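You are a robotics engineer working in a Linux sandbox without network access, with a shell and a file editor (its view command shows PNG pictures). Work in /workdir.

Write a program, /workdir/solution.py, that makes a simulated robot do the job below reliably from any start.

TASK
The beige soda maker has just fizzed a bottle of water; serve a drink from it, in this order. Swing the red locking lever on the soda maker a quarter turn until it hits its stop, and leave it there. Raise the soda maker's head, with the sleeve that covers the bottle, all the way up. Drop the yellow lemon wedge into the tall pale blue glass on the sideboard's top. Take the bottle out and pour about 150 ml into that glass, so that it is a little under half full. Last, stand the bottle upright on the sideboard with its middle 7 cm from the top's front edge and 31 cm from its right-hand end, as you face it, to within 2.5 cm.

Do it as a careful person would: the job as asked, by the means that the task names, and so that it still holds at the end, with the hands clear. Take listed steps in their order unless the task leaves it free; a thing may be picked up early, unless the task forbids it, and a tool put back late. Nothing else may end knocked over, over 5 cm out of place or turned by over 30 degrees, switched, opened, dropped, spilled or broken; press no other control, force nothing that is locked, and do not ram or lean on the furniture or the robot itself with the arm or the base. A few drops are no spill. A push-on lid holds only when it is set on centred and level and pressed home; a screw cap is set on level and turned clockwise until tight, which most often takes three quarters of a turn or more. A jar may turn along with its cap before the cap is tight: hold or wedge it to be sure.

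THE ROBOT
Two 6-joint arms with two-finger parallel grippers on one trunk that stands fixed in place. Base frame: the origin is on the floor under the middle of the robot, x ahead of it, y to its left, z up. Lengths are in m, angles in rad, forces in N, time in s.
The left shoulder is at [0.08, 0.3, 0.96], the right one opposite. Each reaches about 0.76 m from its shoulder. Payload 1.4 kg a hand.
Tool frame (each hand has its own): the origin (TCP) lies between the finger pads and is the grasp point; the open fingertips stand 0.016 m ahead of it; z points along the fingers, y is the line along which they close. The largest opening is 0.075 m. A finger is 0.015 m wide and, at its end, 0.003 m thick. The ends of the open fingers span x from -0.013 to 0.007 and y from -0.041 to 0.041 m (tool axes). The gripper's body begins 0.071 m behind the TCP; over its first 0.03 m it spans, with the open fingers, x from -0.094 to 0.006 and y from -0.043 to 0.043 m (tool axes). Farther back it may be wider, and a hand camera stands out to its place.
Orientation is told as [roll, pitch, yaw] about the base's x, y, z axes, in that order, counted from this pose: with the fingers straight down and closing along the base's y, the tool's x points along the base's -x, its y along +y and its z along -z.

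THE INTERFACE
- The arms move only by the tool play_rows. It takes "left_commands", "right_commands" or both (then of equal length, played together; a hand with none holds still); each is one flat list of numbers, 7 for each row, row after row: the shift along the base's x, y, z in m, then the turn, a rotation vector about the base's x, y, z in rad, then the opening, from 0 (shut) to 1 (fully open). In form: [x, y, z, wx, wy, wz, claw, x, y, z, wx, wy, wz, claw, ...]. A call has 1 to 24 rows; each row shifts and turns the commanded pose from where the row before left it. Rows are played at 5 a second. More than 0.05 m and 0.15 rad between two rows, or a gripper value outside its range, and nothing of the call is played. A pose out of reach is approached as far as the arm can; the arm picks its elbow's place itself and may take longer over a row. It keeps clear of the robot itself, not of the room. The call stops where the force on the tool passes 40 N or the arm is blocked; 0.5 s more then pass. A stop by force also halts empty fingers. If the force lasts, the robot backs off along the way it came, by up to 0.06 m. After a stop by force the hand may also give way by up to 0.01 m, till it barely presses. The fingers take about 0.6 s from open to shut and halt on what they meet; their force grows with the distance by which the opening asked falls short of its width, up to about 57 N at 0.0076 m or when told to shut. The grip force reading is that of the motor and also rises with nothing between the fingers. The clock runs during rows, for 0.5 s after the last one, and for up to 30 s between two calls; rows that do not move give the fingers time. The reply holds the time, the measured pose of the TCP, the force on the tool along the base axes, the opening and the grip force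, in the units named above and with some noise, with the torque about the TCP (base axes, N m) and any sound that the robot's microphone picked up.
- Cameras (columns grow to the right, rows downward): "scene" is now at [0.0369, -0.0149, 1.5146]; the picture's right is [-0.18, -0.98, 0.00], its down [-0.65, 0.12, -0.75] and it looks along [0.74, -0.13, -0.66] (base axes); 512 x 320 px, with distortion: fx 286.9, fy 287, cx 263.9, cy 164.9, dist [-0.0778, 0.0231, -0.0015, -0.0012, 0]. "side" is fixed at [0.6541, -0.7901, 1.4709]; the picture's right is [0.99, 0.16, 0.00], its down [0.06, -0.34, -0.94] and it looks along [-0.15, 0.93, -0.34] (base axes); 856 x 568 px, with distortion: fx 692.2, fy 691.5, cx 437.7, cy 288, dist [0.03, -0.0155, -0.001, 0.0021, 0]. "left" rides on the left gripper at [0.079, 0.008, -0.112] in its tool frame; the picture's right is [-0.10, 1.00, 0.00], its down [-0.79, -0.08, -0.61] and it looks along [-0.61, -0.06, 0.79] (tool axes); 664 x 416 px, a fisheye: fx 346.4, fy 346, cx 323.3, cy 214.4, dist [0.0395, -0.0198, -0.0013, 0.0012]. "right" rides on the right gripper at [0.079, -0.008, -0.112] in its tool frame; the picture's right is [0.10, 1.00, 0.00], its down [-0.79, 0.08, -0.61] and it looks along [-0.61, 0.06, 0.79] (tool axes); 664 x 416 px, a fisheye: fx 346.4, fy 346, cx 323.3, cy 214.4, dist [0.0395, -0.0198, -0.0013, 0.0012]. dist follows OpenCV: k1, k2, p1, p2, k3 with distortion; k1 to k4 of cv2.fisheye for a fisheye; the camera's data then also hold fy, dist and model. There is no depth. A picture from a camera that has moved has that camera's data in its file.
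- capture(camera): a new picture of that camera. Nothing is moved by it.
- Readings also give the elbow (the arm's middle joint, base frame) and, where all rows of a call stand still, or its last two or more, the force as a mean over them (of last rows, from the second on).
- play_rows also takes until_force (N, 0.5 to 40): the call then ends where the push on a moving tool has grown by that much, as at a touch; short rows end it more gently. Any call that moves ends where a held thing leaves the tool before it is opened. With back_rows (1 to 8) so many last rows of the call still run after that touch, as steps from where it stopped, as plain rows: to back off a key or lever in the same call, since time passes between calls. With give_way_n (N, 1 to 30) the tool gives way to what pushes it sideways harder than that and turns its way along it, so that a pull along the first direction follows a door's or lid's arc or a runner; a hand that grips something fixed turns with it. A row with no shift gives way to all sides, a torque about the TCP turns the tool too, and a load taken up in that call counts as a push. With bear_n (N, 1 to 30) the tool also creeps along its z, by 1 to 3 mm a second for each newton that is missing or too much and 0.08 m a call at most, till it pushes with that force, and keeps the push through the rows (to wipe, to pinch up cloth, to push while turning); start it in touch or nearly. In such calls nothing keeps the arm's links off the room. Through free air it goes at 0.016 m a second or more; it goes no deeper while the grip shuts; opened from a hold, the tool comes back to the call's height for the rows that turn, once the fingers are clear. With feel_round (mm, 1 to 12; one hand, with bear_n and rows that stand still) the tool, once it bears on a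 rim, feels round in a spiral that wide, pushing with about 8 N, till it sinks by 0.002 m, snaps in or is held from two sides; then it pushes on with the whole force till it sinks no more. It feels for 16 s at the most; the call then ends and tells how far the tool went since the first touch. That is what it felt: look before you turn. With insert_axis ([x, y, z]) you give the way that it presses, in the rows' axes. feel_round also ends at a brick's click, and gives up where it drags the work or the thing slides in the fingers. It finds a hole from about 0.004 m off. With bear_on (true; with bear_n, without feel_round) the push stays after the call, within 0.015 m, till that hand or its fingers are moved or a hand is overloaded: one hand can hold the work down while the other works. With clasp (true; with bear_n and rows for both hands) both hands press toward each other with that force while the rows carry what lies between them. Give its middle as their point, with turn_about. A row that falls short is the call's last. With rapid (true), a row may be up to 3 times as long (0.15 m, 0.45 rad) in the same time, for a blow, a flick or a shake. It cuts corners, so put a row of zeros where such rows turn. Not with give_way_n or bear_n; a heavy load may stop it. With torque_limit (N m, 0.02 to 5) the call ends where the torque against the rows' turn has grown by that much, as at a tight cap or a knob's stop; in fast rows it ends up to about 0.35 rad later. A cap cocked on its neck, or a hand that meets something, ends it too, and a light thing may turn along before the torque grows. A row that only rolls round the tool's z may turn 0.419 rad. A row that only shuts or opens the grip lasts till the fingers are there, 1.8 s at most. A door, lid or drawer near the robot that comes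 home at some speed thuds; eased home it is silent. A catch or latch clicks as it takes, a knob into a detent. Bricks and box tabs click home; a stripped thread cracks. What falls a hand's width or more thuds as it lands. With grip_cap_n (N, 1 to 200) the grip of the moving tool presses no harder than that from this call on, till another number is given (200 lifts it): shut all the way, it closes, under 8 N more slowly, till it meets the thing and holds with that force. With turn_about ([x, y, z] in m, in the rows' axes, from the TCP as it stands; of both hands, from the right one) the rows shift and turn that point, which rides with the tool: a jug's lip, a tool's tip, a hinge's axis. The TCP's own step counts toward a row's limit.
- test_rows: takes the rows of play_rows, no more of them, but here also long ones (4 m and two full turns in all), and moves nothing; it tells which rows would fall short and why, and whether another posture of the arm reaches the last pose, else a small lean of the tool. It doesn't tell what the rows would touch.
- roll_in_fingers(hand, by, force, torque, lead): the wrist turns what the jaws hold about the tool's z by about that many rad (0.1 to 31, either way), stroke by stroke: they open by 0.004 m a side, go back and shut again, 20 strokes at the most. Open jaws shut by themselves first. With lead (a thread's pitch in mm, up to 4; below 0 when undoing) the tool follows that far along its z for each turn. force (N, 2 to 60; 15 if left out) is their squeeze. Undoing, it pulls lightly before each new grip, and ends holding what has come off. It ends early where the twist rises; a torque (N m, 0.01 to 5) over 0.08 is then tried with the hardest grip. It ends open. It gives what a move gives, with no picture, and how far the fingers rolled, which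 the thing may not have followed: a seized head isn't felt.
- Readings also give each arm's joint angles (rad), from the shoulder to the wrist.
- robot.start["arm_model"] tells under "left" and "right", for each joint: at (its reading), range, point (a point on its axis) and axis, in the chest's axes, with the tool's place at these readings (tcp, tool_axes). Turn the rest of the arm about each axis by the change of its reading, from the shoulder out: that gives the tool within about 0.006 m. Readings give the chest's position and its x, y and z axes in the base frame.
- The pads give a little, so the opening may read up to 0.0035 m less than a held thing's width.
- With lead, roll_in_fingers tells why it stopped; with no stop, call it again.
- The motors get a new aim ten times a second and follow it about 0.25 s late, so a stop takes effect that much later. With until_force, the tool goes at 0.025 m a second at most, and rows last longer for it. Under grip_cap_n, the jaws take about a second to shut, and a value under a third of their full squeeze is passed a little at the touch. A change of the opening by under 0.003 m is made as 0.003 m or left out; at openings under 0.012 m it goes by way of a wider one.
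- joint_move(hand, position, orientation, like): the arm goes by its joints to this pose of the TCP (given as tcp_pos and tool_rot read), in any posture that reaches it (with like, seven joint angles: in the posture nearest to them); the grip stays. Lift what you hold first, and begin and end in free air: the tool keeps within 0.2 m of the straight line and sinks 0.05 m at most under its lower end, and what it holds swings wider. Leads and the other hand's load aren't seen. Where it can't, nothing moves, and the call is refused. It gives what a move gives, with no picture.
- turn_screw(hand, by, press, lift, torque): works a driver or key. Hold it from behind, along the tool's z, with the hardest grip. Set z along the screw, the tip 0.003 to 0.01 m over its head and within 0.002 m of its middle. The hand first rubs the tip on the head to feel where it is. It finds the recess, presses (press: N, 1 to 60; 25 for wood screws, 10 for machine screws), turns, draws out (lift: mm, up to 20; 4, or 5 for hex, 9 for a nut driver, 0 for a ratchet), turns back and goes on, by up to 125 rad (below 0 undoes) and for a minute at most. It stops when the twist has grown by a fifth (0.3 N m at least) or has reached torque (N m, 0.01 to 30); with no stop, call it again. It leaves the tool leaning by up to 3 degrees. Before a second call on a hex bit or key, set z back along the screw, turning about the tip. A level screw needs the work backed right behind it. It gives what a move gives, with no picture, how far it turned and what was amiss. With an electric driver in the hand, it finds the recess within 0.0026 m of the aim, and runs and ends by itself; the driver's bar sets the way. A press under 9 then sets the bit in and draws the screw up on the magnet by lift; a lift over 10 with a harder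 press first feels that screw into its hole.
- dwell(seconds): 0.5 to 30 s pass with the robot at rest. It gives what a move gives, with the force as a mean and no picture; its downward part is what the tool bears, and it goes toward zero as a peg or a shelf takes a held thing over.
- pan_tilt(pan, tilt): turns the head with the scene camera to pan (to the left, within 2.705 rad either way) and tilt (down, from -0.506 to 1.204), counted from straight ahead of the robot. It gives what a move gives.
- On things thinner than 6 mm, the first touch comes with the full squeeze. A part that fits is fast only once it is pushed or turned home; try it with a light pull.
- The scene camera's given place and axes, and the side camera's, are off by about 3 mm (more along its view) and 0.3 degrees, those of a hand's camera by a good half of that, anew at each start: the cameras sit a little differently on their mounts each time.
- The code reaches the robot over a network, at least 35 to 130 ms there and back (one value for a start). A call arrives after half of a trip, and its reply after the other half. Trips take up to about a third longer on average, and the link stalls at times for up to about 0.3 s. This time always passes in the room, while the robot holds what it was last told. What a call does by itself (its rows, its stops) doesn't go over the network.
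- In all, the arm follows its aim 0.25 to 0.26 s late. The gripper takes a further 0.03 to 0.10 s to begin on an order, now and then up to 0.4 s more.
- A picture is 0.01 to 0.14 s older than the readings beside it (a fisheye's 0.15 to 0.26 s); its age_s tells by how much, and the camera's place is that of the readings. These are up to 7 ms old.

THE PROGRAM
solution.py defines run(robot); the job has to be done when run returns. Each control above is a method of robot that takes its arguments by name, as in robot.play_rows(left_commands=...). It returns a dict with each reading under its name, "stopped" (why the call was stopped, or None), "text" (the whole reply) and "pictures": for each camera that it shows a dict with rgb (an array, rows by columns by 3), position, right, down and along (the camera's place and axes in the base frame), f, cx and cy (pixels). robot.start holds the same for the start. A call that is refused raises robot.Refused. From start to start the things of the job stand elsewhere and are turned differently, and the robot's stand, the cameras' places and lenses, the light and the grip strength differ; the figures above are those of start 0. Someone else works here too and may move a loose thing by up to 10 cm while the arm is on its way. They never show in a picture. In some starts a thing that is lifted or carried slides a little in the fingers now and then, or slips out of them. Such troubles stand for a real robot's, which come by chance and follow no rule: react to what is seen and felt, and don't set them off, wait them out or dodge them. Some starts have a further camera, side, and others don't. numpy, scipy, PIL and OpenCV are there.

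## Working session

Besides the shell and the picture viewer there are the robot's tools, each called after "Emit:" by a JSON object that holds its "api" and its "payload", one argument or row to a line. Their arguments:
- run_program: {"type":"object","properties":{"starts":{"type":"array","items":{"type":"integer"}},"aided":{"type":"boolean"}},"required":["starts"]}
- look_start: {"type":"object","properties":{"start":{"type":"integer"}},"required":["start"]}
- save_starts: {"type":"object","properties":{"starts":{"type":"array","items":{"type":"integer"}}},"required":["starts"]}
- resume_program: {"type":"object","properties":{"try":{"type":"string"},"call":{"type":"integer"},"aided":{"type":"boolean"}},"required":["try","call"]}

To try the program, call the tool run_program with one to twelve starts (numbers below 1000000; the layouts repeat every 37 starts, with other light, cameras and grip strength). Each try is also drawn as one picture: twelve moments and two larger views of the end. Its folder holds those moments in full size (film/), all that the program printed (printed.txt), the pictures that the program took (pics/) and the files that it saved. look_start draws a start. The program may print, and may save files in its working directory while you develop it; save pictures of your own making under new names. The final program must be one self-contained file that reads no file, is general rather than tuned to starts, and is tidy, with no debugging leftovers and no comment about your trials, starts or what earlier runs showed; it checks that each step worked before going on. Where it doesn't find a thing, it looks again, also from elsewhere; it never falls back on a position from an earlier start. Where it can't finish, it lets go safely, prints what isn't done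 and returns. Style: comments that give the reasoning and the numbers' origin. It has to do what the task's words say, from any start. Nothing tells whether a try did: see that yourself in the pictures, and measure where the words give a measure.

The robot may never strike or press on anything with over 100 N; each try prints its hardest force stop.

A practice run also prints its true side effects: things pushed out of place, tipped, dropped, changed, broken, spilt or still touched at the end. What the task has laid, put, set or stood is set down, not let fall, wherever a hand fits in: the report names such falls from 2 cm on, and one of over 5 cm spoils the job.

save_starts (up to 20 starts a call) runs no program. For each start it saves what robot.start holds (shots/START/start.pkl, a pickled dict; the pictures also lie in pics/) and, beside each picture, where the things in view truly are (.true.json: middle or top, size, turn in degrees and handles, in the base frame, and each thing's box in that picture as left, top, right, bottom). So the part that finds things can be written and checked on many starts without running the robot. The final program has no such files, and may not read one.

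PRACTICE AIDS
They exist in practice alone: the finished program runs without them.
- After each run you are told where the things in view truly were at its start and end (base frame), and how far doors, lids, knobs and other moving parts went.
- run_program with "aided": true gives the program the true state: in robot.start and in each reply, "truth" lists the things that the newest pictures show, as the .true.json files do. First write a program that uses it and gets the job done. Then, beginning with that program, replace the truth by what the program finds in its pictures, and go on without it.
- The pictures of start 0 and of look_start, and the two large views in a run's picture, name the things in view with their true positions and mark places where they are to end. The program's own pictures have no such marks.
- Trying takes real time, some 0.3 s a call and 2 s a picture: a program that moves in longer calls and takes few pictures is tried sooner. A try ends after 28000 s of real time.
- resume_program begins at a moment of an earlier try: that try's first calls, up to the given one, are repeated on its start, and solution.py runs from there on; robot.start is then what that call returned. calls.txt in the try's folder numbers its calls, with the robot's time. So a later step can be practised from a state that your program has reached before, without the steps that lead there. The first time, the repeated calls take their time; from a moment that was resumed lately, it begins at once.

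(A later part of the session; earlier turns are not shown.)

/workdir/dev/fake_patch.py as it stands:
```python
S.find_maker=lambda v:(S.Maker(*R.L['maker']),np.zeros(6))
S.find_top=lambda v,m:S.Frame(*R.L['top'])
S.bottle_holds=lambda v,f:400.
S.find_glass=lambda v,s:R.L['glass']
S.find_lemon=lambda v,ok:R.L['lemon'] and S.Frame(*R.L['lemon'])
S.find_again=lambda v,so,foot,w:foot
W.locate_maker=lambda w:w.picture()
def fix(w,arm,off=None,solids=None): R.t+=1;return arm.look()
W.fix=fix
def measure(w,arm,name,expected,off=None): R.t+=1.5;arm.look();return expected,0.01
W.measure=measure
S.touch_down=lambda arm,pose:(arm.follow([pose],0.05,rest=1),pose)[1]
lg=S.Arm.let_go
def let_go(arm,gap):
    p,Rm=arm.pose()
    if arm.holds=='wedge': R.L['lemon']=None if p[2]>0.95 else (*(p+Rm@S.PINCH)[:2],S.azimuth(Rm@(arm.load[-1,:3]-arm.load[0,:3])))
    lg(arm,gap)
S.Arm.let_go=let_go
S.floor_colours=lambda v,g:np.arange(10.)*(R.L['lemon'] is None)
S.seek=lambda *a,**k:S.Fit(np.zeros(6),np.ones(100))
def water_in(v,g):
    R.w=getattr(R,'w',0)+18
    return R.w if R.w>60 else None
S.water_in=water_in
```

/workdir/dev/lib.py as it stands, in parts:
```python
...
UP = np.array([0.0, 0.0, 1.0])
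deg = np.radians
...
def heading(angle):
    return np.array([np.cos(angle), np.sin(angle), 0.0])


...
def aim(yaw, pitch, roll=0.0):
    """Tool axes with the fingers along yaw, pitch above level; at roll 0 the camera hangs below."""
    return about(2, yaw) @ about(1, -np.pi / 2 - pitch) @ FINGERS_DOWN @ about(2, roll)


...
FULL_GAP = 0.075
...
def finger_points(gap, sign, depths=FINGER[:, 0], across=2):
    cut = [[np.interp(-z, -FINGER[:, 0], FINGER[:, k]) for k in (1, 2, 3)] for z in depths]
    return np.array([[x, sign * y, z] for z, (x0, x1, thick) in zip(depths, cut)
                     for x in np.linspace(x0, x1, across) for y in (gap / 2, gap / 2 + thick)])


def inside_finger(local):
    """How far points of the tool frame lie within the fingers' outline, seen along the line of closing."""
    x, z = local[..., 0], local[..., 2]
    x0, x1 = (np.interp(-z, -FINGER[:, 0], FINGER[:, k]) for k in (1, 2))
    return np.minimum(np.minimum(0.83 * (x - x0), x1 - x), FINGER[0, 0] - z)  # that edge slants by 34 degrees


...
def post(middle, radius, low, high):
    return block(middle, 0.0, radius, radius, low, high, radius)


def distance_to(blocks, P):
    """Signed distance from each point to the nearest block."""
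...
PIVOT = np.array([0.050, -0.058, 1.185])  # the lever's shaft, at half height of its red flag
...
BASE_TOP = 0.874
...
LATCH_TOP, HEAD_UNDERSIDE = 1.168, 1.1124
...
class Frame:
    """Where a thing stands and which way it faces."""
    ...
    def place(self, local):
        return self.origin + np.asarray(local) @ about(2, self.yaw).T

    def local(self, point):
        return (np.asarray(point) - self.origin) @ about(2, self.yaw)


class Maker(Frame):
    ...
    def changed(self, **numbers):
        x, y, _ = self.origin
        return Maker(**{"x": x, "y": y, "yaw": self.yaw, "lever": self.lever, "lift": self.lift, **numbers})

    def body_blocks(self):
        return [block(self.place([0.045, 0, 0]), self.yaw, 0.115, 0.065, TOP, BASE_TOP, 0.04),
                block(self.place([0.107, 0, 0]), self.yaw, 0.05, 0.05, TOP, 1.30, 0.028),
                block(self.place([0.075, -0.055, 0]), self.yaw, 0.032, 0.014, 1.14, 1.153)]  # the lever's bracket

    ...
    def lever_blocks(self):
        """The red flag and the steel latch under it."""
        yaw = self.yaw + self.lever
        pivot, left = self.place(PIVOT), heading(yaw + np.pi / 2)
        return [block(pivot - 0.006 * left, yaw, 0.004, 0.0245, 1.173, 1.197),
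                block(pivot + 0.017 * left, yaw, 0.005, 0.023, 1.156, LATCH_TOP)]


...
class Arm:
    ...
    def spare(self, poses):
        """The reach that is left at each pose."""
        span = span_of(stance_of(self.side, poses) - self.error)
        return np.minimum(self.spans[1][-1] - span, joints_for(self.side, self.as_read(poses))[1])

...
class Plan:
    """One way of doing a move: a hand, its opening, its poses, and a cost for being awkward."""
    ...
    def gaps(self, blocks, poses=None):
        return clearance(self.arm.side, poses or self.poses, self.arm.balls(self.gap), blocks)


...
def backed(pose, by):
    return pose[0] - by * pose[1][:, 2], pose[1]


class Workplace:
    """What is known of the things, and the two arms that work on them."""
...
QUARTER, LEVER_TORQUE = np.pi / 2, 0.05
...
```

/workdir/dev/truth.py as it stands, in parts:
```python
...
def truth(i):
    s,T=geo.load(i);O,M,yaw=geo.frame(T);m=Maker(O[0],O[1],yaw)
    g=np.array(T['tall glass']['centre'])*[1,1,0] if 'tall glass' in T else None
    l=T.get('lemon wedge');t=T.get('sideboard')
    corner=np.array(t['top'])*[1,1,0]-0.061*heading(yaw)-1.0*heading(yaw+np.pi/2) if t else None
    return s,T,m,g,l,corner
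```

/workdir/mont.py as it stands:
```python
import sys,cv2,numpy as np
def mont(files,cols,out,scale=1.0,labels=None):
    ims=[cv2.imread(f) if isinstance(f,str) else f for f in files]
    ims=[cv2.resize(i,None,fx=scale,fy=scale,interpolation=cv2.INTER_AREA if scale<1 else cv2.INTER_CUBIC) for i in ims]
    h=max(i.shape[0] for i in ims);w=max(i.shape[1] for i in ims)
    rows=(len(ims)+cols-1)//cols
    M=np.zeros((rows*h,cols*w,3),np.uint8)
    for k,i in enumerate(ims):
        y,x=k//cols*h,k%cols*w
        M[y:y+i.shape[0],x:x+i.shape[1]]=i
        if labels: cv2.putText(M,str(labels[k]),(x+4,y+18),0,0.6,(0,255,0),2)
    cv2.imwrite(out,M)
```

```bash
cd /workdir; for f in runs/0{2,3}*_start*/log.txt; do grep -E "plan_squeeze|END squeeze|TROUBLE squeeze|set_gap 0.000 -> 0.0[45]" $f | sed -E 's/ w[0-9]+\]/]/; s/  +/ /g' | cut -c1-130 | sed "s|^|$(basename $(dirname $f)) |"; done | tail -70
```

```text
036_start0 [23 46s] plan_squeeze r c0.58 room 7 spare 16 p [ 685 80 1140] az 50 pitch -0 wyaw 20 roll -90 gap 0.075 margin=0.006
036_start0 [30 66s] set_gap 0.000 -> 0.0415 F 27.1 miss [ -1 0 -11]
036_start1 [17 25s] plan_squeeze l c0.34 room 7 spare 49 p [ 629 -20 1140] az 4 pitch -0 wyaw 40 roll -90 gap 0.075 margin=0.006
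036_start1 [27 46s] set_gap 0.000 -> 0.0418 F 15.9 miss [ 1 -2 -12]
036_start10 [16 24s] plan_squeeze r c0.34 room 7 spare 48 p [ 717 -242 1140] az 5 pitch -0 wyaw -6 roll -90 gap 0.075 margin=0.006
036_start10 [24 38s] set_gap 0.000 -> 0.0416 F 18.9 miss [ -1 1 -12]
036_start14 [28 45s] plan_squeeze r c0.42 room 7 spare 29 p [ 740 -111 1140] az 50 pitch -0 wyaw 40 roll -90 gap 0.075 margin=0.006
036_start14 [38 62s] set_gap 0.000 -> 0.0416 F 16.9 miss [ 1 -1 -15]
036_start2 [25 45s] plan_squeeze l c0.68 room 6 spare 15 p [ 680 105 1140] az 20 pitch -0 wyaw 52 roll 90 gap 0.075 margin=0.005
036_start2 [33 61s] set_gap 0.000 -> 0.0416 F 18.5 miss [ 0 0 -13]
036_start20 [41 72s] plan_squeeze r c0.34 room 7 spare 49 p [ 578 -538 1140] az 5 pitch -0 wyaw 36 roll -90 gap 0.075 margin=0.006
036_start20 [51 94s] plan_squeeze r c0.39 room 7 spare 49 p [ 582 -528 1140] az -15 pitch -0 wyaw 18 roll 90 gap 0.075 margin=0.005
036_start20 [54 102s] plan_squeeze r c0.52 room 7 spare 42 p [ 577 -537 1140] az 15 pitch -0 wyaw 50 roll -90 gap 0.075 margin=0.006
036_start20 [67 122s] set_gap 0.000 -> 0.0544 F 27.4 miss [ -1 1 -12]
036_start20 [69 125s] set_gap 0.000 -> 0.0542 F 35.2 miss [ 0 1 -12]
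036_start20 [71 128s] set_gap 0.000 -> 0.0540 F 57.3 miss [ 0 1 -12]
036_start20 [76 133s] plan_squeeze r c0.55 room 6 spare 49 p [ 577 -528 1140] az -25 pitch -0 wyaw 5 roll 90 gap 0.075 margin=0.005
036_start20 [79 143s] plan_squeeze r c0.63 room 6 spare 47 p [ 573 -528 1140] az -5 pitch -0 wyaw 32 roll 90 gap 0.075 margin=0.005
036_start23 [14 23s] plan_squeeze r c0.34 room 7 spare 49 p [ 685 -17 1140] az 50 pitch -0 wyaw 29 roll -90 gap 0.075 margin=0.006
036_start23 [23 40s] set_gap 0.000 -> 0.0418 F 27.9 miss [ 1 0 -12]
039_start0 [24 46s] plan_squeeze r c0.61 room 7 spare 15 p [ 685 80 1140] az 50 pitch -0 wyaw 20 roll -90 gap 0.075 margin=0.006
039_start0 [32 65s] set_gap 0.000 -> 0.0415 F 27.3 miss [ 0 -1 -11]
039_start0 [38 71s] END squeeze_head | lever 90 pivot [704 63] lift 18 wedge [495 181 867] glass [708 -77 925] bottle [654 121 989]
039_start1 [18 28s] plan_squeeze r c0.34 room 7 spare 52 p [ 629 -20 1140] az 4 pitch -0 wyaw -34 roll -90 gap 0.075 margin=0.006
039_start1 [26 42s] set_gap 0.000 -> 0.0516 F 11.2 miss [ 0 -1 -6]
039_start1 [32 48s] END squeeze_head | lever 90 pivot [632 -50] lift 18 wedge [645 270 867] glass [452 57 925] bottle [638 26 989]
039_start13 [46 88s] plan_squeeze l c0.92 room 4 spare 30 p [ 712 131 1140] az 0 pitch -0 wyaw 24 roll 100 gap 0.075 margin=0.003
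039_start13 [53 108s] set_gap 0.000 -> 0.0427 F 27.1 miss [ 1 0 -16]
039_start13 [59 113s] END squeeze_head | lever 83 pivot [756 111] lift 21 wedge [532 344 867] glass [536 -38 925] bottle [706 169 989]
039_start14 [17 24s] plan_squeeze r c0.41 room 7 spare 30 p [ 739 -112 1140] az 50 pitch -0 wyaw 41 roll -90 gap 0.075 margin=0.006
039_start14 [24 39s] set_gap 0.000 -> 0.0419 F 24.9 miss [ 1 -2 -11]
039_start14 [30 45s] END squeeze_head | lever 90 pivot [ 757 -123] lift 17 wedge [577 -20 867] glass [ 669 -195 925] bottle [706 -66 989]
039_start23 [15 23s] plan_squeeze r c0.34 room 7 spare 54 p [ 685 -17 1140] az 50 pitch -0 wyaw 29 roll -90 gap 0.075 margin=0.006
039_start23 [21 37s] set_gap 0.000 -> 0.0506 F 9.8 miss [ 0 0 -6]
039_start23 [27 43s] END squeeze_head | lever 90 pivot [706 -31] lift 18 wedge [568 121 867] glass [ 622 -183 925] bottle [656 27 989]
039_start5 [15 23s] plan_squeeze r c0.36 room 7 spare 42 p [ 686 19 1140] az 50 pitch -0 wyaw 26 roll -90 gap 0.075 margin=0.006
039_start5 [22 36s] set_gap 0.000 -> 0.0519 F 11.7 miss [ 1 0 -10]
039_start5 [28 42s] END squeeze_head | lever 90 pivot [705 1] lift 18 wedge [529 91 867] glass [ 546 -105 925] bottle [655 59 989]
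```

```bash
cd /workdir; cat dev/all.sh; cat dev/fake.py | head -150; cat /tmp/sumf.py; cat dev/rec.py; cat dev/truth.py
```

```text
cd /workdir; ./build.sh dev/harness.py; cd dev; export OMP_NUM_THREADS=1; (python3 fake.py "range(0,37,2)" -v > /tmp/f0.txt 2>&1 &  python3 fake.py "range(1,37,2)" -v > /tmp/f1.txt 2>&1; wait); grep -hE "^[0-9]+ t|^Not|Error|Trace" /tmp/f0.txt /tmp/f1.txt | sort -n | cut -c1-260 | sed 's/calls.*cpu/cpu/'
# development only: kinematic stand-in, finders fed by the truth
import sys,time,pickle,traceback,json,glob
sys.path[:0]=['/workdir','/workdir/dev']
import numpy as np, geo
import importlib.util
spec=importlib.util.spec_from_file_location('S','/tmp/final.py');S=importlib.util.module_from_spec(spec);spec.loader.exec_module(S)
np.set_printoptions(precision=3,suppress=True,linewidth=220)
LAY=pickle.load(open('/workdir/dev/layouts.pkl','rb'))
STEPS=('park','stand_off','approach','swing_lever','squeeze_head','lift_head','face_maker','pick_lemon','drop_lemon','take_bottle','tilt_to','pour','stand_bottle','lay_lemon_down')
class Robot:
    class Refused(Exception): pass
    def __init__(s,i):
        s.start=pickle.load(open(f'/workdir/shots/{i}/start.pkl','rb'));s.t=0;s.calls=0;s.pics=0;s.L=dict(LAY[i%37]);s.track=[];s.step='';s.log=[]
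        s.state={k:v for k,v in s.start.items() if k!='pictures'}
    def reply(s):
        s.calls+=1;s.t+=0.12
        for a in s.work.arms:
            p,R=a.goal;k=a.side;pl=S.about(2,-S.SIDE[k]*S.PLAY*a.slack[0]);p,R=S.mount(k)+pl@(p-S.mount(k)),pl@R
            s.state[k+'_tcp_pos']=list(p);s.state[k+'_tool_rot']=list(S.Rotation.from_matrix(R@S.FINGERS_DOWN).as_euler('xyz'))
            g=a.opening*S.FULL_GAP
            if a.opening==0: g={'squeeze_head':0.042,'pick_lemon':0.013,'take_bottle':0.034}.get(s.inside(('squeeze_head','pick_lemon','take_bottle')),s.state[k+'_finger_gap'] if len(a.load) else 0)
            if a.opening==0 and s.inside(('pick_lemon',)): g=s.work.pick.width
            s.state[k+'_finger_gap']=g
            s.track.append((s.t,k,p,R,g,len(a.load)))
        s.state.update(time_s=s.t,stopped=None,text='heard: click' if s.inside(('lift_head',)) else '')
        return dict(s.state)
    def inside(s,names):
        f=sys._getframe()
        while f:
            if f.f_code.co_name in names: return f.f_code.co_name
            f=f.f_back
    def play_rows(s,left_commands=None,right_commands=None,**kw):
        c=np.array(left_commands or right_commands).reshape(-1,7)
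        assert len(c)<=24 and np.linalg.norm(c[:,:3],axis=1).max()<=0.05 and np.linalg.norm(c[:,3:6],axis=1).max()<=0.15
        k='left' if left_commands else 'right';p,Rm=s.told[k];P=[]
        for row in c: p=p+row[:3];Rm=S.turn(row[3:6])@Rm;P.append((p,Rm))
        s.told[k]=(p,Rm);s.check(k,P)
        s.t+=0.2*len(c)+0.5;return s.reply()
    def check(s,k,P):
        Q,sp=S.joints_for(k,P)
        if sp.min()<0.004: s.bad.append(f"reach {sp.min()*1000:.0f} {s.inside(STEPS)}");s.log.append(f'      REACH {k} {sp.min():.4f} {s.inside(STEPS)} {Q[sp.argmin()]}')
    def joint_move(s,hand,**kw):
        s.told[hand]=next(a for a in s.work.arms if a.side==hand).told;s.check(hand,[s.told[hand]]);s.t+=1.2;return s.reply()
    def dwell(s,seconds): s.t+=seconds;return s.reply()
    def pan_tilt(s,**kw): s.t+=1;return s.reply()
    def capture(s,camera):
        s.pics+=1;s.t+=0.5
        return {'pictures':{camera:s.start['pictures'].get(camera,s.start['pictures']['scene'])}}
W=S.Workplace
init=W.__init__
def init2(w,robot): init(w,robot);robot.work=w;robot.told={a.side:a.told for a in w.arms};global R;R=robot
W.__init__=init2
exec(open('/workdir/dev/fake_patch.py').read())
def timed(name):
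    f=getattr(S,name)
    def g(*a,**k):
        t=time.process_time();top=not R.inside_plan;R.inside_plan=True
        try: r=f(*a,**k)
        finally:
            if top: R.inside_plan=False
        if top:
            dt=time.process_time()-t;R.cpu[name]=R.cpu.get(name,0)+dt;R.t+=dt
            if name!='find_way': R.log.append(f"   {name} "+(f"{r.arm.side[0]} c{r.cost:.2f} room {r.room*1000:.0f} spare {r.spare*1000:.0f} "+describe(r) if r else 'NONE'))
            elif r is None: R.log.append('   find_way NONE '+str([np.round(S.stance_of(a[0].side,[x])[0],2) for x in a[1:3]]))
        return r
    setattr(S,name,g)
def describe(r):
    p,Rm=r.poses[0];z=Rm[:,2];st=S.stance_of(r.arm.side,[r.poses[0]])[0]
    return f"az {np.degrees(S.azimuth(z)):.0f} pitch {np.degrees(np.arcsin(z[2])):.0f} wyaw {np.degrees(st[4]):.0f} roll {np.degrees(st[5]):.0f} gap {r.gap:.3f} "+' '.join(f"{k}={np.round(getattr(r,k),3)}" for k in('margin','width','hand') if hasattr(r,k))+(f' F {np.linalg.norm(r.pushes,axis=1).round(1)}' if hasattr(r,'pushes') else '')+(f" end {np.degrees(r.angles[-1]):.0f}" if hasattr(r,'angles') else '')
for n in dir(S):
    if n.startswith('plan_') or n=='find_way': timed(n)
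def logged(attempt):
    def at(w):
        try: r=attempt(w)
        except S.Trouble as e: R.log.append(f"{attempt.__name__} TROUBLE {e}");R.bad.append(str(e));raise
        R.log.append(f"{attempt.__name__} t={R.t:.0f}");R.seq.append(f"{attempt.__name__[:5]}:{R.t:.0f}");return r
    return at
S.STEPS[:]=[s._replace(attempt=logged(s.attempt)) for s in S.STEPS[:int(__import__('os').environ.get('LAST',9))]]
if __name__=='__main__':
    verbose='-v' in sys.argv
    for i in eval(sys.argv[1]):
        r=Robot(i);r.cpu={};r.inside_plan=False;r.bad=[];r.seq=[]
        try: S.run(r)
        except Exception: traceback.print_exc()
        print(i,f"t {r.t:.0f} calls {r.calls} pics {r.pics} cpu {sum(r.cpu.values()):.0f}",' '.join(r.seq),set(r.bad) or '',flush=True)
        if verbose: print('\n'.join(r.log));print({k:round(v,1) for k,v in r.cpu.items()})
        pickle.dump((r.track,r.log),open(f'/tmp/track{i}.pkl','wb'))
import pickle,sys
for pat in sys.argv[1:]:
    print('==',pat)
    for i in range(37):
        _,log=pickle.load(open(f'/tmp/track{i}.pkl','rb'))
        print('%2d'%i,' || '.join(l.strip()[len(pat)+1:] for l in log if l.strip().startswith(pat)))
# development only: logs calls and keeps pictures with the truth
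import pickle,time,sys,glob,os
import numpy as np
np.set_printoptions(precision=4,suppress=True,linewidth=200)
def key(r): return (round(r.get('time_s',0),1),tuple(r['left_tcp_pos']),tuple(r['right_tcp_pos']))
class Rec:
    def __init__(s,robot):
        s._r=robot;s.t0=time.time();s.start=robot.start;s.Refused=robot.Refused;s.n=0;s.calls=0;s.f=open('log.txt','w');s.last=dict(robot.start);s.tag=''
        s.T={};s.take(robot.start.get('truth',[]));s.raw=open('raw.txt','w');s.snap=None;s.states=open('states.pkl','wb')
    def take(s,L):
        for t in L:
            if t.get('centre',[0,0,0])[2]<1.45: s.T[t['name']]=t
    def say(s,*a): print(f"[{s.calls} {s.last.get('time_s',0):.0f}s w{time.time()-s.t0:.0f}]",*a,file=s.f,flush=True)
    def restored(s):
        if 'left_tcp_pos' not in s.start: return None
        k=key(s.start);out=None
        for f in sorted(glob.glob('/workdir/runs/*/states.pkl')):
            with open(f,'rb') as h:
                try:
                    while 1:
                        kk,st=pickle.load(h)
                        if -0.1<k[0]-kk[0]<1.5 and np.abs(np.array(kk[1:])-k[1:]).max()<0.0012: out=st
                except Exception: pass
        return out
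    def __getattr__(s,name):
        f=getattr(s._r,name)
        def call(**kw):
            r=f(**kw);s.calls+=1;s.last.update(r)
            s.take(r.get('truth',[]))
            if s.snap and 'left_tcp_pos' in r: pickle.dump((key(r),s.snap()),s.states);s.states.flush()
            print(s.calls,name,{k:(len(v)//7 if k.endswith('commands') else v) for k,v in kw.items()},r['text'].replace('\n',' | '),file=s.raw,flush=True)
            extra=[l for l in r['text'].split('\n') if not l.startswith(('left_','right_','chest','head','time_s','left joints','right joints','stops so far','taken'))]
            if extra and name!='test_rows': s.say('   !!',extra)
            if name=='capture':
                c=kw['camera'];s.n+=1
                pickle.dump({'cam':r['pictures'][c],'read':{k:v for k,v in s.last.items() if k not in('pictures','truth')},'T':dict(s.T),'name':c,'tag':s.tag,'call':s.calls},open(f'cap{s.n:02d}_{c}_{s.tag}.pkl','wb'))
            return r
        return call
import sys;sys.path[:0]=['/workdir','/workdir/dev']
from offs import *
import geo
from mont import mont
np.set_printoptions(precision=3,suppress=True,linewidth=220)
def truth(i):
    s,T=geo.load(i);O,M,yaw=geo.frame(T);m=Maker(O[0],O[1],yaw)
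    g=np.array(T['tall glass']['centre'])*[1,1,0] if 'tall glass' in T else None
    l=T.get('lemon wedge');t=T.get('sideboard')
    corner=np.array(t['top'])*[1,1,0]-0.061*heading(yaw)-1.0*heading(yaw+np.pi/2) if t else None
    return s,T,m,g,l,corner
```

```bash
cd /workdir; cat dev/fake_patch.py; python3 /tmp/sumf.py plan_squeeze; cat dev/t_top.py; cat dev/offs.py | head -40
```

```text
S.find_maker=lambda v:(S.Maker(*R.L['maker']),np.zeros(6))
S.find_top=lambda v,m:S.Frame(*R.L['top'])
S.bottle_holds=lambda v,f:400.
S.find_glass=lambda v,s:R.L['glass']
S.find_lemon=lambda v,ok:R.L['lemon'] and S.Frame(*R.L['lemon'])
S.find_again=lambda v,so,foot,w:foot
W.locate_maker=lambda w:w.picture()
def fix(w,arm,off=None,solids=None): R.t+=1;return arm.look()
W.fix=fix
def measure(w,arm,name,expected,off=None): R.t+=1.5;arm.look();return expected,0.01
W.measure=measure
S.touch_down=lambda arm,pose:(arm.follow([pose],0.05,rest=1),pose)[1]
lg=S.Arm.let_go
def let_go(arm,gap):
    p,Rm=arm.pose()
    if arm.holds=='wedge': R.L['lemon']=None if p[2]>0.95 else (*(p+Rm@S.PINCH)[:2],S.azimuth(Rm@(arm.load[-1,:3]-arm.load[0,:3])))
    lg(arm,gap)
S.Arm.let_go=let_go
S.floor_colours=lambda v,g:np.arange(10.)*(R.L['lemon'] is None)
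S.seek=lambda *a,**k:S.Fit(np.zeros(6),np.ones(100))
def water_in(v,g):
    R.w=getattr(R,'w',0)+18
    return R.w if R.w>60 else None
S.water_in=water_in
== plan_squeeze
 0 r c0.52 room 7 spare 20 az 50 pitch -0 wyaw 20 roll -90 gap 0.075 margin=0.006
 1 l c0.34 room 7 spare 49 az 5 pitch -0 wyaw 41 roll -90 gap 0.075 margin=0.006
 2 l c0.59 room 6 spare 20 az 20 pitch -0 wyaw 52 roll 90 gap 0.075 margin=0.005
 3 l c0.62 room 6 spare 18 az 20 pitch -0 wyaw 52 roll 90 gap 0.075 margin=0.005
 4 r c0.34 room 7 spare 49 az 50 pitch -0 wyaw 29 roll -90 gap 0.075 margin=0.006
 5 r c0.35 room 7 spare 47 az 50 pitch -0 wyaw 26 roll -90 gap 0.075 margin=0.006
 6 r c0.37 room 7 spare 38 az 50 pitch -0 wyaw 23 roll -90 gap 0.075 margin=0.006
 7 l c0.34 room 7 spare 49 az 5 pitch -0 wyaw 44 roll -90 gap 0.075 margin=0.006
 8 r c0.34 room 7 spare 49 az 5 pitch -0 wyaw -28 roll -90 gap 0.075 margin=0.006
 9 l c0.60 room 6 spare 19 az 20 pitch -0 wyaw 52 roll 90 gap 0.075 margin=0.005
10 r c0.34 room 7 spare 49 az 5 pitch -0 wyaw -5 roll -90 gap 0.075 margin=0.006
11 l c0.91 room 4 spare 31 az 0 pitch -0 wyaw 29 roll 100 gap 0.075 margin=0.003
12 r c0.34 room 7 spare 49 az 5 pitch -0 wyaw -25 roll -90 gap 0.075 margin=0.006
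13 l c0.91 room 4 spare 31 az 0 pitch -0 wyaw 24 roll 100 gap 0.075 margin=0.003
14 r c0.37 room 7 spare 36 az 50 pitch -0 wyaw 40 roll -90 gap 0.075 margin=0.006
15 r c0.38 room 7 spare 35 az 50 pitch -0 wyaw 23 roll -90 gap 0.075 margin=0.006
16 r c0.34 room 7 spare 49 az 50 pitch -0 wyaw 28 roll -90 gap 0.075 margin=0.006
17 r c0.34 room 7 spare 49 az 50 pitch -0 wyaw 34 roll -90 gap 0.075 margin=0.006
18 l c0.53 room 6 spare 25 az 20 pitch -0 wyaw 51 roll 90 gap 0.075 margin=0.005
19 r c0.50 room 7 spare 21 az 50 pitch -0 wyaw 20 roll -90 gap 0.075 margin=0.006
20 r c0.34 room 7 spare 49 az 5 pitch -0 wyaw 36 roll -90 gap 0.075 margin=0.006
21 r c0.34 room 7 spare 49 az 5 pitch -0 wyaw -28 roll -90 gap 0.075 margin=0.006
22 r c0.34 room 7 spare 49 az 50 pitch -0 wyaw 31 roll -90 gap 0.075 margin=0.006
23 r c0.34 room 7 spare 49 az 50 pitch -0 wyaw 29 roll -90 gap 0.075 margin=0.006
24 l c0.34 room 7 spare 49 az 5 pitch -0 wyaw 41 roll -90 gap 0.075 margin=0.006
25 r c0.34 room 7 spare 49 az 5 pitch -0 wyaw -14 roll -90 gap 0.075 margin=0.006
26 l c0.54 room 6 spare 23 az 20 pitch -0 wyaw 51 roll 90 gap 0.075 margin=0.005
27 l c0.91 room 4 spare 31 az 0 pitch -0 wyaw 24 roll 100 gap 0.075 margin=0.003
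28 r c0.41 room 7 spare 30 az 50 pitch -0 wyaw 22 roll -90 gap 0.075 margin=0.006
29 r c0.37 room 7 spare 36 az 50 pitch -0 wyaw 23 roll -90 gap 0.075 margin=0.006
30 r c0.34 room 7 spare 49 az 50 pitch -0 wyaw 33 roll -90 gap 0.075 margin=0.006
31 r c0.44 room 7 spare 26 az 50 pitch -0 wyaw 21 roll -90 gap 0.075 margin=0.006
32 r c0.35 room 7 spare 46 az 50 pitch -0 wyaw 25 roll -90 gap 0.075 margin=0.006
33 r c0.34 room 7 spare 49 az 5 pitch -0 wyaw -28 roll -90 gap 0.075 margin=0.006
34 l c0.34 room 7 spare 49 az 5 pitch -0 wyaw 42 roll -90 gap 0.075 margin=0.006
35 r c0.34 room 7 spare 49 az 5 pitch -0 wyaw -27 roll -90 gap 0.075 margin=0.006
36 l c0.46 room 6 spare 35 az 20 pitch -0 wyaw 49 roll 90 gap 0.075 margin=0.005
import sys,glob,pickle
sys.path[:0]=['/workdir','/workdir/dev']
from lib import *
class F:
    def __init__(s,c): s.c=c;s.start={**c['read'],'pictures':{}}
    def capture(s,camera): return {'pictures':{camera:s.c['cam']}}
for d in sys.argv[1:]:
    c=pickle.load(open(glob.glob(f'/workdir/runs/{d}/cap02_*')[0],'rb'))
    w=Workplace(F(c));w.maker,w.head_error=find_maker(w.picture());v=w.picture();top=find_top(v,w.maker)
    print(d,w.maker.origin,w.maker.yaw,top.origin,top.yaw,top.place(GOAL))
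    im=cv2.resize(v.rgb[:,:,::-1],None,fx=2.5,fy=2.5,interpolation=cv2.INTER_CUBIC)
    for P in ([[0,b,TOP] for b in np.arange(0,1,.02)],[[a,0,TOP] for a in np.arange(0,.5,.02)]):
        for u,q in v.pixel(top.place(P)): cv2.circle(im,(int(u*2.5+1),int(q*2.5+1)),1,(0,255,0),-1)
    cv2.imwrite('/workdir/v/a.png',im)
import sys,pickle,glob;sys.path[:0]=['/workdir','/workdir/dev']
from lib import *
np.set_printoptions(precision=1,suppress=True,linewidth=200)
def maker_of(T):
    c=T['soda maker catch'];h=T['soda maker head'];d=np.array(c['pivot'][:2])-h['handles'][0][:2]
    yaw=np.arctan2(d[1],d[0])-np.arctan2(-0.058,0.114)
    if abs(wrap(4*yaw+np.pi)%np.pi)<0.04 or abs(wrap(4*yaw+np.pi)%np.pi)>np.pi-0.04: yaw=deg(45*round(np.degrees(yaw)/45))
    o=np.array(c['pivot'])-about(2,yaw)@PIVOT
    m=Maker(o[0],o[1],yaw);m.lever=deg(c['now']);m.lift=0.135-h['now'];return m
class Fake:
    def __init__(s,c): s.c=c
    def capture(s,camera): return {'pictures':{camera:s.c['cam']}}
def arm_of(c): return Arm(Fake(c),dict(c['read']),c['name'])
if __name__=='__main__':
  out=[]
  for f in sorted(glob.glob('/workdir/runs/*/cap*_left_*.pkl')+glob.glob('/workdir/runs/*/cap*_right_*.pkl')):
    c=pickle.load(open(f,'rb'))
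    if 'soda maker head' not in c['T'] or 'soda maker catch' not in c['T']: continue
    try: a=arm_of(c);m=maker_of(c['T'])
    except Exception as e: continue
    v=a.look();D=m.solids()
    fit=seek(v,lambda x:as_seen(D,v.eye,x),np.zeros(6),np.r_[[0.015]*3,[0.05]*3],70)
    if fit.score<0.56 or len(fit.hits)<200: continue
    a.learn(v,fit.x);q,qt=joints_for(a.side,[a.read(),a.pose()])[0]
    out.append((f.split('/')[-2].split('start')[1],a.side,q,a.read(),a.pose(),np.array(a.value('force')),f))
    print(f.split('/')[-2][:3],out[-1][0],a.side[0],f.split('_')[-1][:-4].ljust(7),round(fit.score,2),'q',np.degrees(q).round(0),'d',np.degrees(qt-q),'sh',a.shift*1000,flush=True)
  pickle.dump(out,open('/tmp/offs.pkl','wb'))
```

```bash
cd /workdir/dev; cat > t_sq.py <<'E'
from truth import *
import lib
for i in eval(sys.argv[1]):
    s,T,m,g,l,c=truth(i)
    class F: start=s
    w=Workplace(F());w.maker=m.changed(lever=QUARTER);w.top=Frame(*c[:2],m.yaw);w.glass=g;w.bottle=m.place(BASE_TOP*UP)
    maker=w.maker
    latch = maker.place([[a, PIVOT[1], LATCH_TOP] for a in (0.013, 0.02, 0.027)])
    underside = maker.place([[a, -0.031, HEAD_UNDERSIDE] for a in np.arange(-0.02, 0.04, 0.005)])
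    tips = maker.place([[a, b, (LATCH_TOP + HEAD_UNDERSIDE) / 2] for a in np.arange(0.01, 0.055, 0.003) for b in np.arange(-0.044, -0.015, 0.002)])
    button = post(maker.place([0.005, 0, 0]), 0.022, 1.15, 1.2)
    near = [button, maker.lever_blocks()[0], post(maker.origin, 0.0233, 1.08, 1.13), *maker.body_blocks()[1:]]
    fingers = np.vstack([finger_points(gap, sign, [0.016, 0.002, -0.012, -0.03], 3) for gap in (FULL_GAP, 0.056) for sign in (1, -1)])
    blocks=w.blocks()
    for yaw, roll in itertools.product(deg(np.arange(-10, 41, 5)), deg([80, 85, 90, 95, 100, -80, -90, -100])):
        R = aim(maker.yaw + yaw, 0, roll)
        P = tips - 0.016 * R[:, 2]
        hold = np.min([inside_finger((spots - P[:, None]) @ R).max(1) for spots in (latch, underside)], 0)
        margin = np.minimum(hold, distance_to(near, P[:, None] + fingers @ R.T).min(1) - 0.001)
        if margin.max()<=0: continue
        p=P[margin.argmax()]
        down=-np.sign(R[2,1])*R[:,1]
        for arm in w.arms:
            pl=Plan(arm,FULL_GAP,[(p,R)])
            sp=arm.spare(pl.poses)[0]
            if sp>0.004:
                room=pl.gaps(blocks, [backed((p,R), by) for by in (0, 0.015, 0.03, 0.06)]).min()
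                if room>0: print(i,arm.side,'yaw',round(np.degrees(yaw)),'roll',round(np.degrees(roll)),'margin %.1f room %.1f spare %.0f drag %.2f'%(margin.max()*1e3,room*1e3,sp*1e3,down@heading(m.yaw+QUARTER)),maker.local(p+0.016*R[:,2]))
E
python3 t_sq.py "[13,11]"
```

```text
13 left yaw -5 roll 85 margin 2.2 room 0.6 spare 30 drag -0.09 [ 0.043 -0.042  1.14 ]
13 left yaw -5 roll 90 margin 3.4 room 0.4 spare 38 drag -0.00 [ 0.037 -0.04   1.14 ]
13 left yaw -5 roll 95 margin 3.2 room 3.6 spare 40 drag 0.09 [ 0.028 -0.044  1.14 ]
13 left yaw -5 roll 100 margin 2.3 room 3.9 spare 31 drag 0.17 [ 0.019 -0.044  1.14 ]
13 left yaw 0 roll 85 margin 1.8 room 4.5 spare 27 drag -0.09 [ 0.04  -0.036  1.14 ]
13 left yaw 0 roll 90 margin 3.2 room 2.5 spare 27 drag -0.00 [ 0.04  -0.038  1.14 ]
13 left yaw 0 roll 95 margin 2.8 room 2.8 spare 38 drag 0.09 [ 0.028 -0.04   1.14 ]
13 left yaw 0 roll 100 margin 2.8 room 4.0 spare 31 drag 0.17 [ 0.022 -0.042  1.14 ]
13 left yaw 5 roll 85 margin 1.1 room 4.7 spare 16 drag -0.09 [ 0.043 -0.032  1.14 ]
13 left yaw 5 roll 90 margin 3.3 room 2.3 spare 20 drag -0.00 [ 0.04  -0.032  1.14 ]
13 left yaw 5 roll 95 margin 3.3 room 3.3 spare 22 drag 0.09 [ 0.037 -0.036  1.14 ]
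13 left yaw 5 roll 100 margin 1.9 room 4.1 spare 31 drag 0.17 [ 0.025 -0.04   1.14 ]
13 left yaw 10 roll 90 margin 4.3 room 3.5 spare 12 drag -0.00 [ 0.037 -0.032  1.14 ]
13 left yaw 10 roll 95 margin 3.4 room 1.7 spare 12 drag 0.09 [ 0.037 -0.034  1.14 ]
13 left yaw 10 roll 100 margin 2.8 room 2.8 spare 22 drag 0.17 [ 0.025 -0.038  1.14 ]
13 left yaw 15 roll 95 margin 4.3 room 5.7 spare 5 drag 0.08 [ 0.031 -0.034  1.14 ]
13 left yaw 15 roll 100 margin 2.7 room 4.4 spare 13 drag 0.17 [ 0.022 -0.038  1.14 ]
13 left yaw 20 roll -80 margin 0.6 room 1.5 spare 51 drag 0.16 [ 0.019 -0.044  1.14 ]
13 left yaw 25 roll -80 margin 2.5 room 1.5 spare 41 drag 0.16 [ 0.022 -0.044  1.14 ]
13 left yaw 30 roll -80 margin 2.1 room 1.5 spare 32 drag 0.15 [ 0.022 -0.042  1.14 ]
13 left yaw 30 roll -90 margin 2.9 room 1.4 spare 25 drag 0.00 [ 0.037 -0.038  1.14 ]
13 left yaw 35 roll -80 margin 2.5 room 1.5 spare 23 drag 0.14 [ 0.022 -0.04   1.14 ]
13 left yaw 40 roll -80 margin 3.2 room 1.5 spare 9 drag 0.13 [ 0.025 -0.038  1.14 ]
11 left yaw -5 roll 85 margin 2.2 room 0.6 spare 23 drag -0.09 [ 0.043 -0.042  1.14 ]
11 left yaw -5 roll 90 margin 3.4 room 0.4 spare 31 drag -0.00 [ 0.037 -0.04   1.14 ]
11 left yaw -5 roll 95 margin 3.2 room 3.6 spare 38 drag 0.09 [ 0.028 -0.044  1.14 ]
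11 left yaw -5 roll 100 margin 2.3 room 3.9 spare 31 drag 0.17 [ 0.019 -0.044  1.14 ]
11 left yaw 0 roll 85 margin 1.8 room 4.5 spare 19 drag -0.09 [ 0.04  -0.036  1.14 ]
11 left yaw 0 roll 90 margin 3.2 room 2.5 spare 19 drag -0.00 [ 0.04  -0.038  1.14 ]
11 left yaw 0 roll 95 margin 2.8 room 2.8 spare 30 drag 0.09 [ 0.028 -0.04   1.14 ]
11 left yaw 0 roll 100 margin 2.8 room 4.0 spare 31 drag 0.17 [ 0.022 -0.042  1.14 ]
11 left yaw 5 roll 85 margin 1.1 room 4.7 spare 8 drag -0.09 [ 0.043 -0.032  1.14 ]
11 left yaw 5 roll 90 margin 3.3 room 2.3 spare 11 drag -0.00 [ 0.04  -0.032  1.14 ]
11 left yaw 5 roll 95 margin 3.3 room 3.3 spare 13 drag 0.09 [ 0.037 -0.036  1.14 ]
11 left yaw 5 roll 100 margin 1.9 room 4.1 spare 23 drag 0.17 [ 0.025 -0.04   1.14 ]
11 left yaw 10 roll 100 margin 2.8 room 2.8 spare 12 drag 0.17 [ 0.025 -0.038  1.14 ]
11 right yaw 10 roll 100 margin 2.8 room 2.8 spare 4 drag 0.17 [ 0.025 -0.038  1.14 ]
11 right yaw 15 roll 100 margin 2.7 room 4.4 spare 8 drag 0.17 [ 0.022 -0.038  1.14 ]
11 left yaw 20 roll -80 margin 0.6 room 1.5 spare 44 drag 0.16 [ 0.019 -0.044  1.14 ]
11 left yaw 25 roll -80 margin 2.5 room 1.5 spare 32 drag 0.16 [ 0.022 -0.044  1.14 ]
11 left yaw 30 roll -80 margin 2.1 room 1.5 spare 23 drag 0.15 [ 0.022 -0.042  1.14 ]
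11 left yaw 30 roll -90 margin 2.9 room 1.4 spare 16 drag 0.00 [ 0.037 -0.038  1.14 ]
11 left yaw 35 roll -80 margin 2.5 room 1.5 spare 12 drag 0.14 [ 0.022 -0.04   1.14 ]
```

```bash
cd /workdir/dev; python3 t_top.py 039_start5; ls /workdir/runs/039_start5 | head -30
```

```text
039_start5 [0.66239223 0.06062013 0.        ] 0.0025342265428357977 [ 0.34098287 -0.18728931  0.        ] -0.004919268179853183 [0.41250699 0.12236259 0.86      ]
calls.txt
cap01_scene_look_for.pkl
cap02_scene_look_for.pkl
cap03_scene_look_for.pkl
cap04_scene_look_for.pkl
cap05_right_fix.pkl
cap06_right_fix.pkl
cap07_right_measure.pkl
cap08_right_fix.pkl
cap09_right_fix.pkl
cap10_right_measure.pkl
cap11_right_measure.pkl
cap12_left_fix.pkl
cap13_left_fix.pkl
cap14_left_measure.pkl
cap15_scene_look_for.pkl
cap16_scene_look_for.pkl
cap17_scene_look_for.pkl
cap18_left_fix.pkl
cap19_left_sight_lemon.pkl
cap20_left_sight_lemon.pkl
cap21_left_fix.pkl
cap22_left_fix.pkl
cap23_scene_look_for.pkl
cap24_right_fix.pkl
cap25_right_fix.pkl
cap26_right_fix.pkl
cap27_right_watch_glass.pkl
cap28_right_watch_glass.pkl
cap29_right_watch_glass.pkl
```

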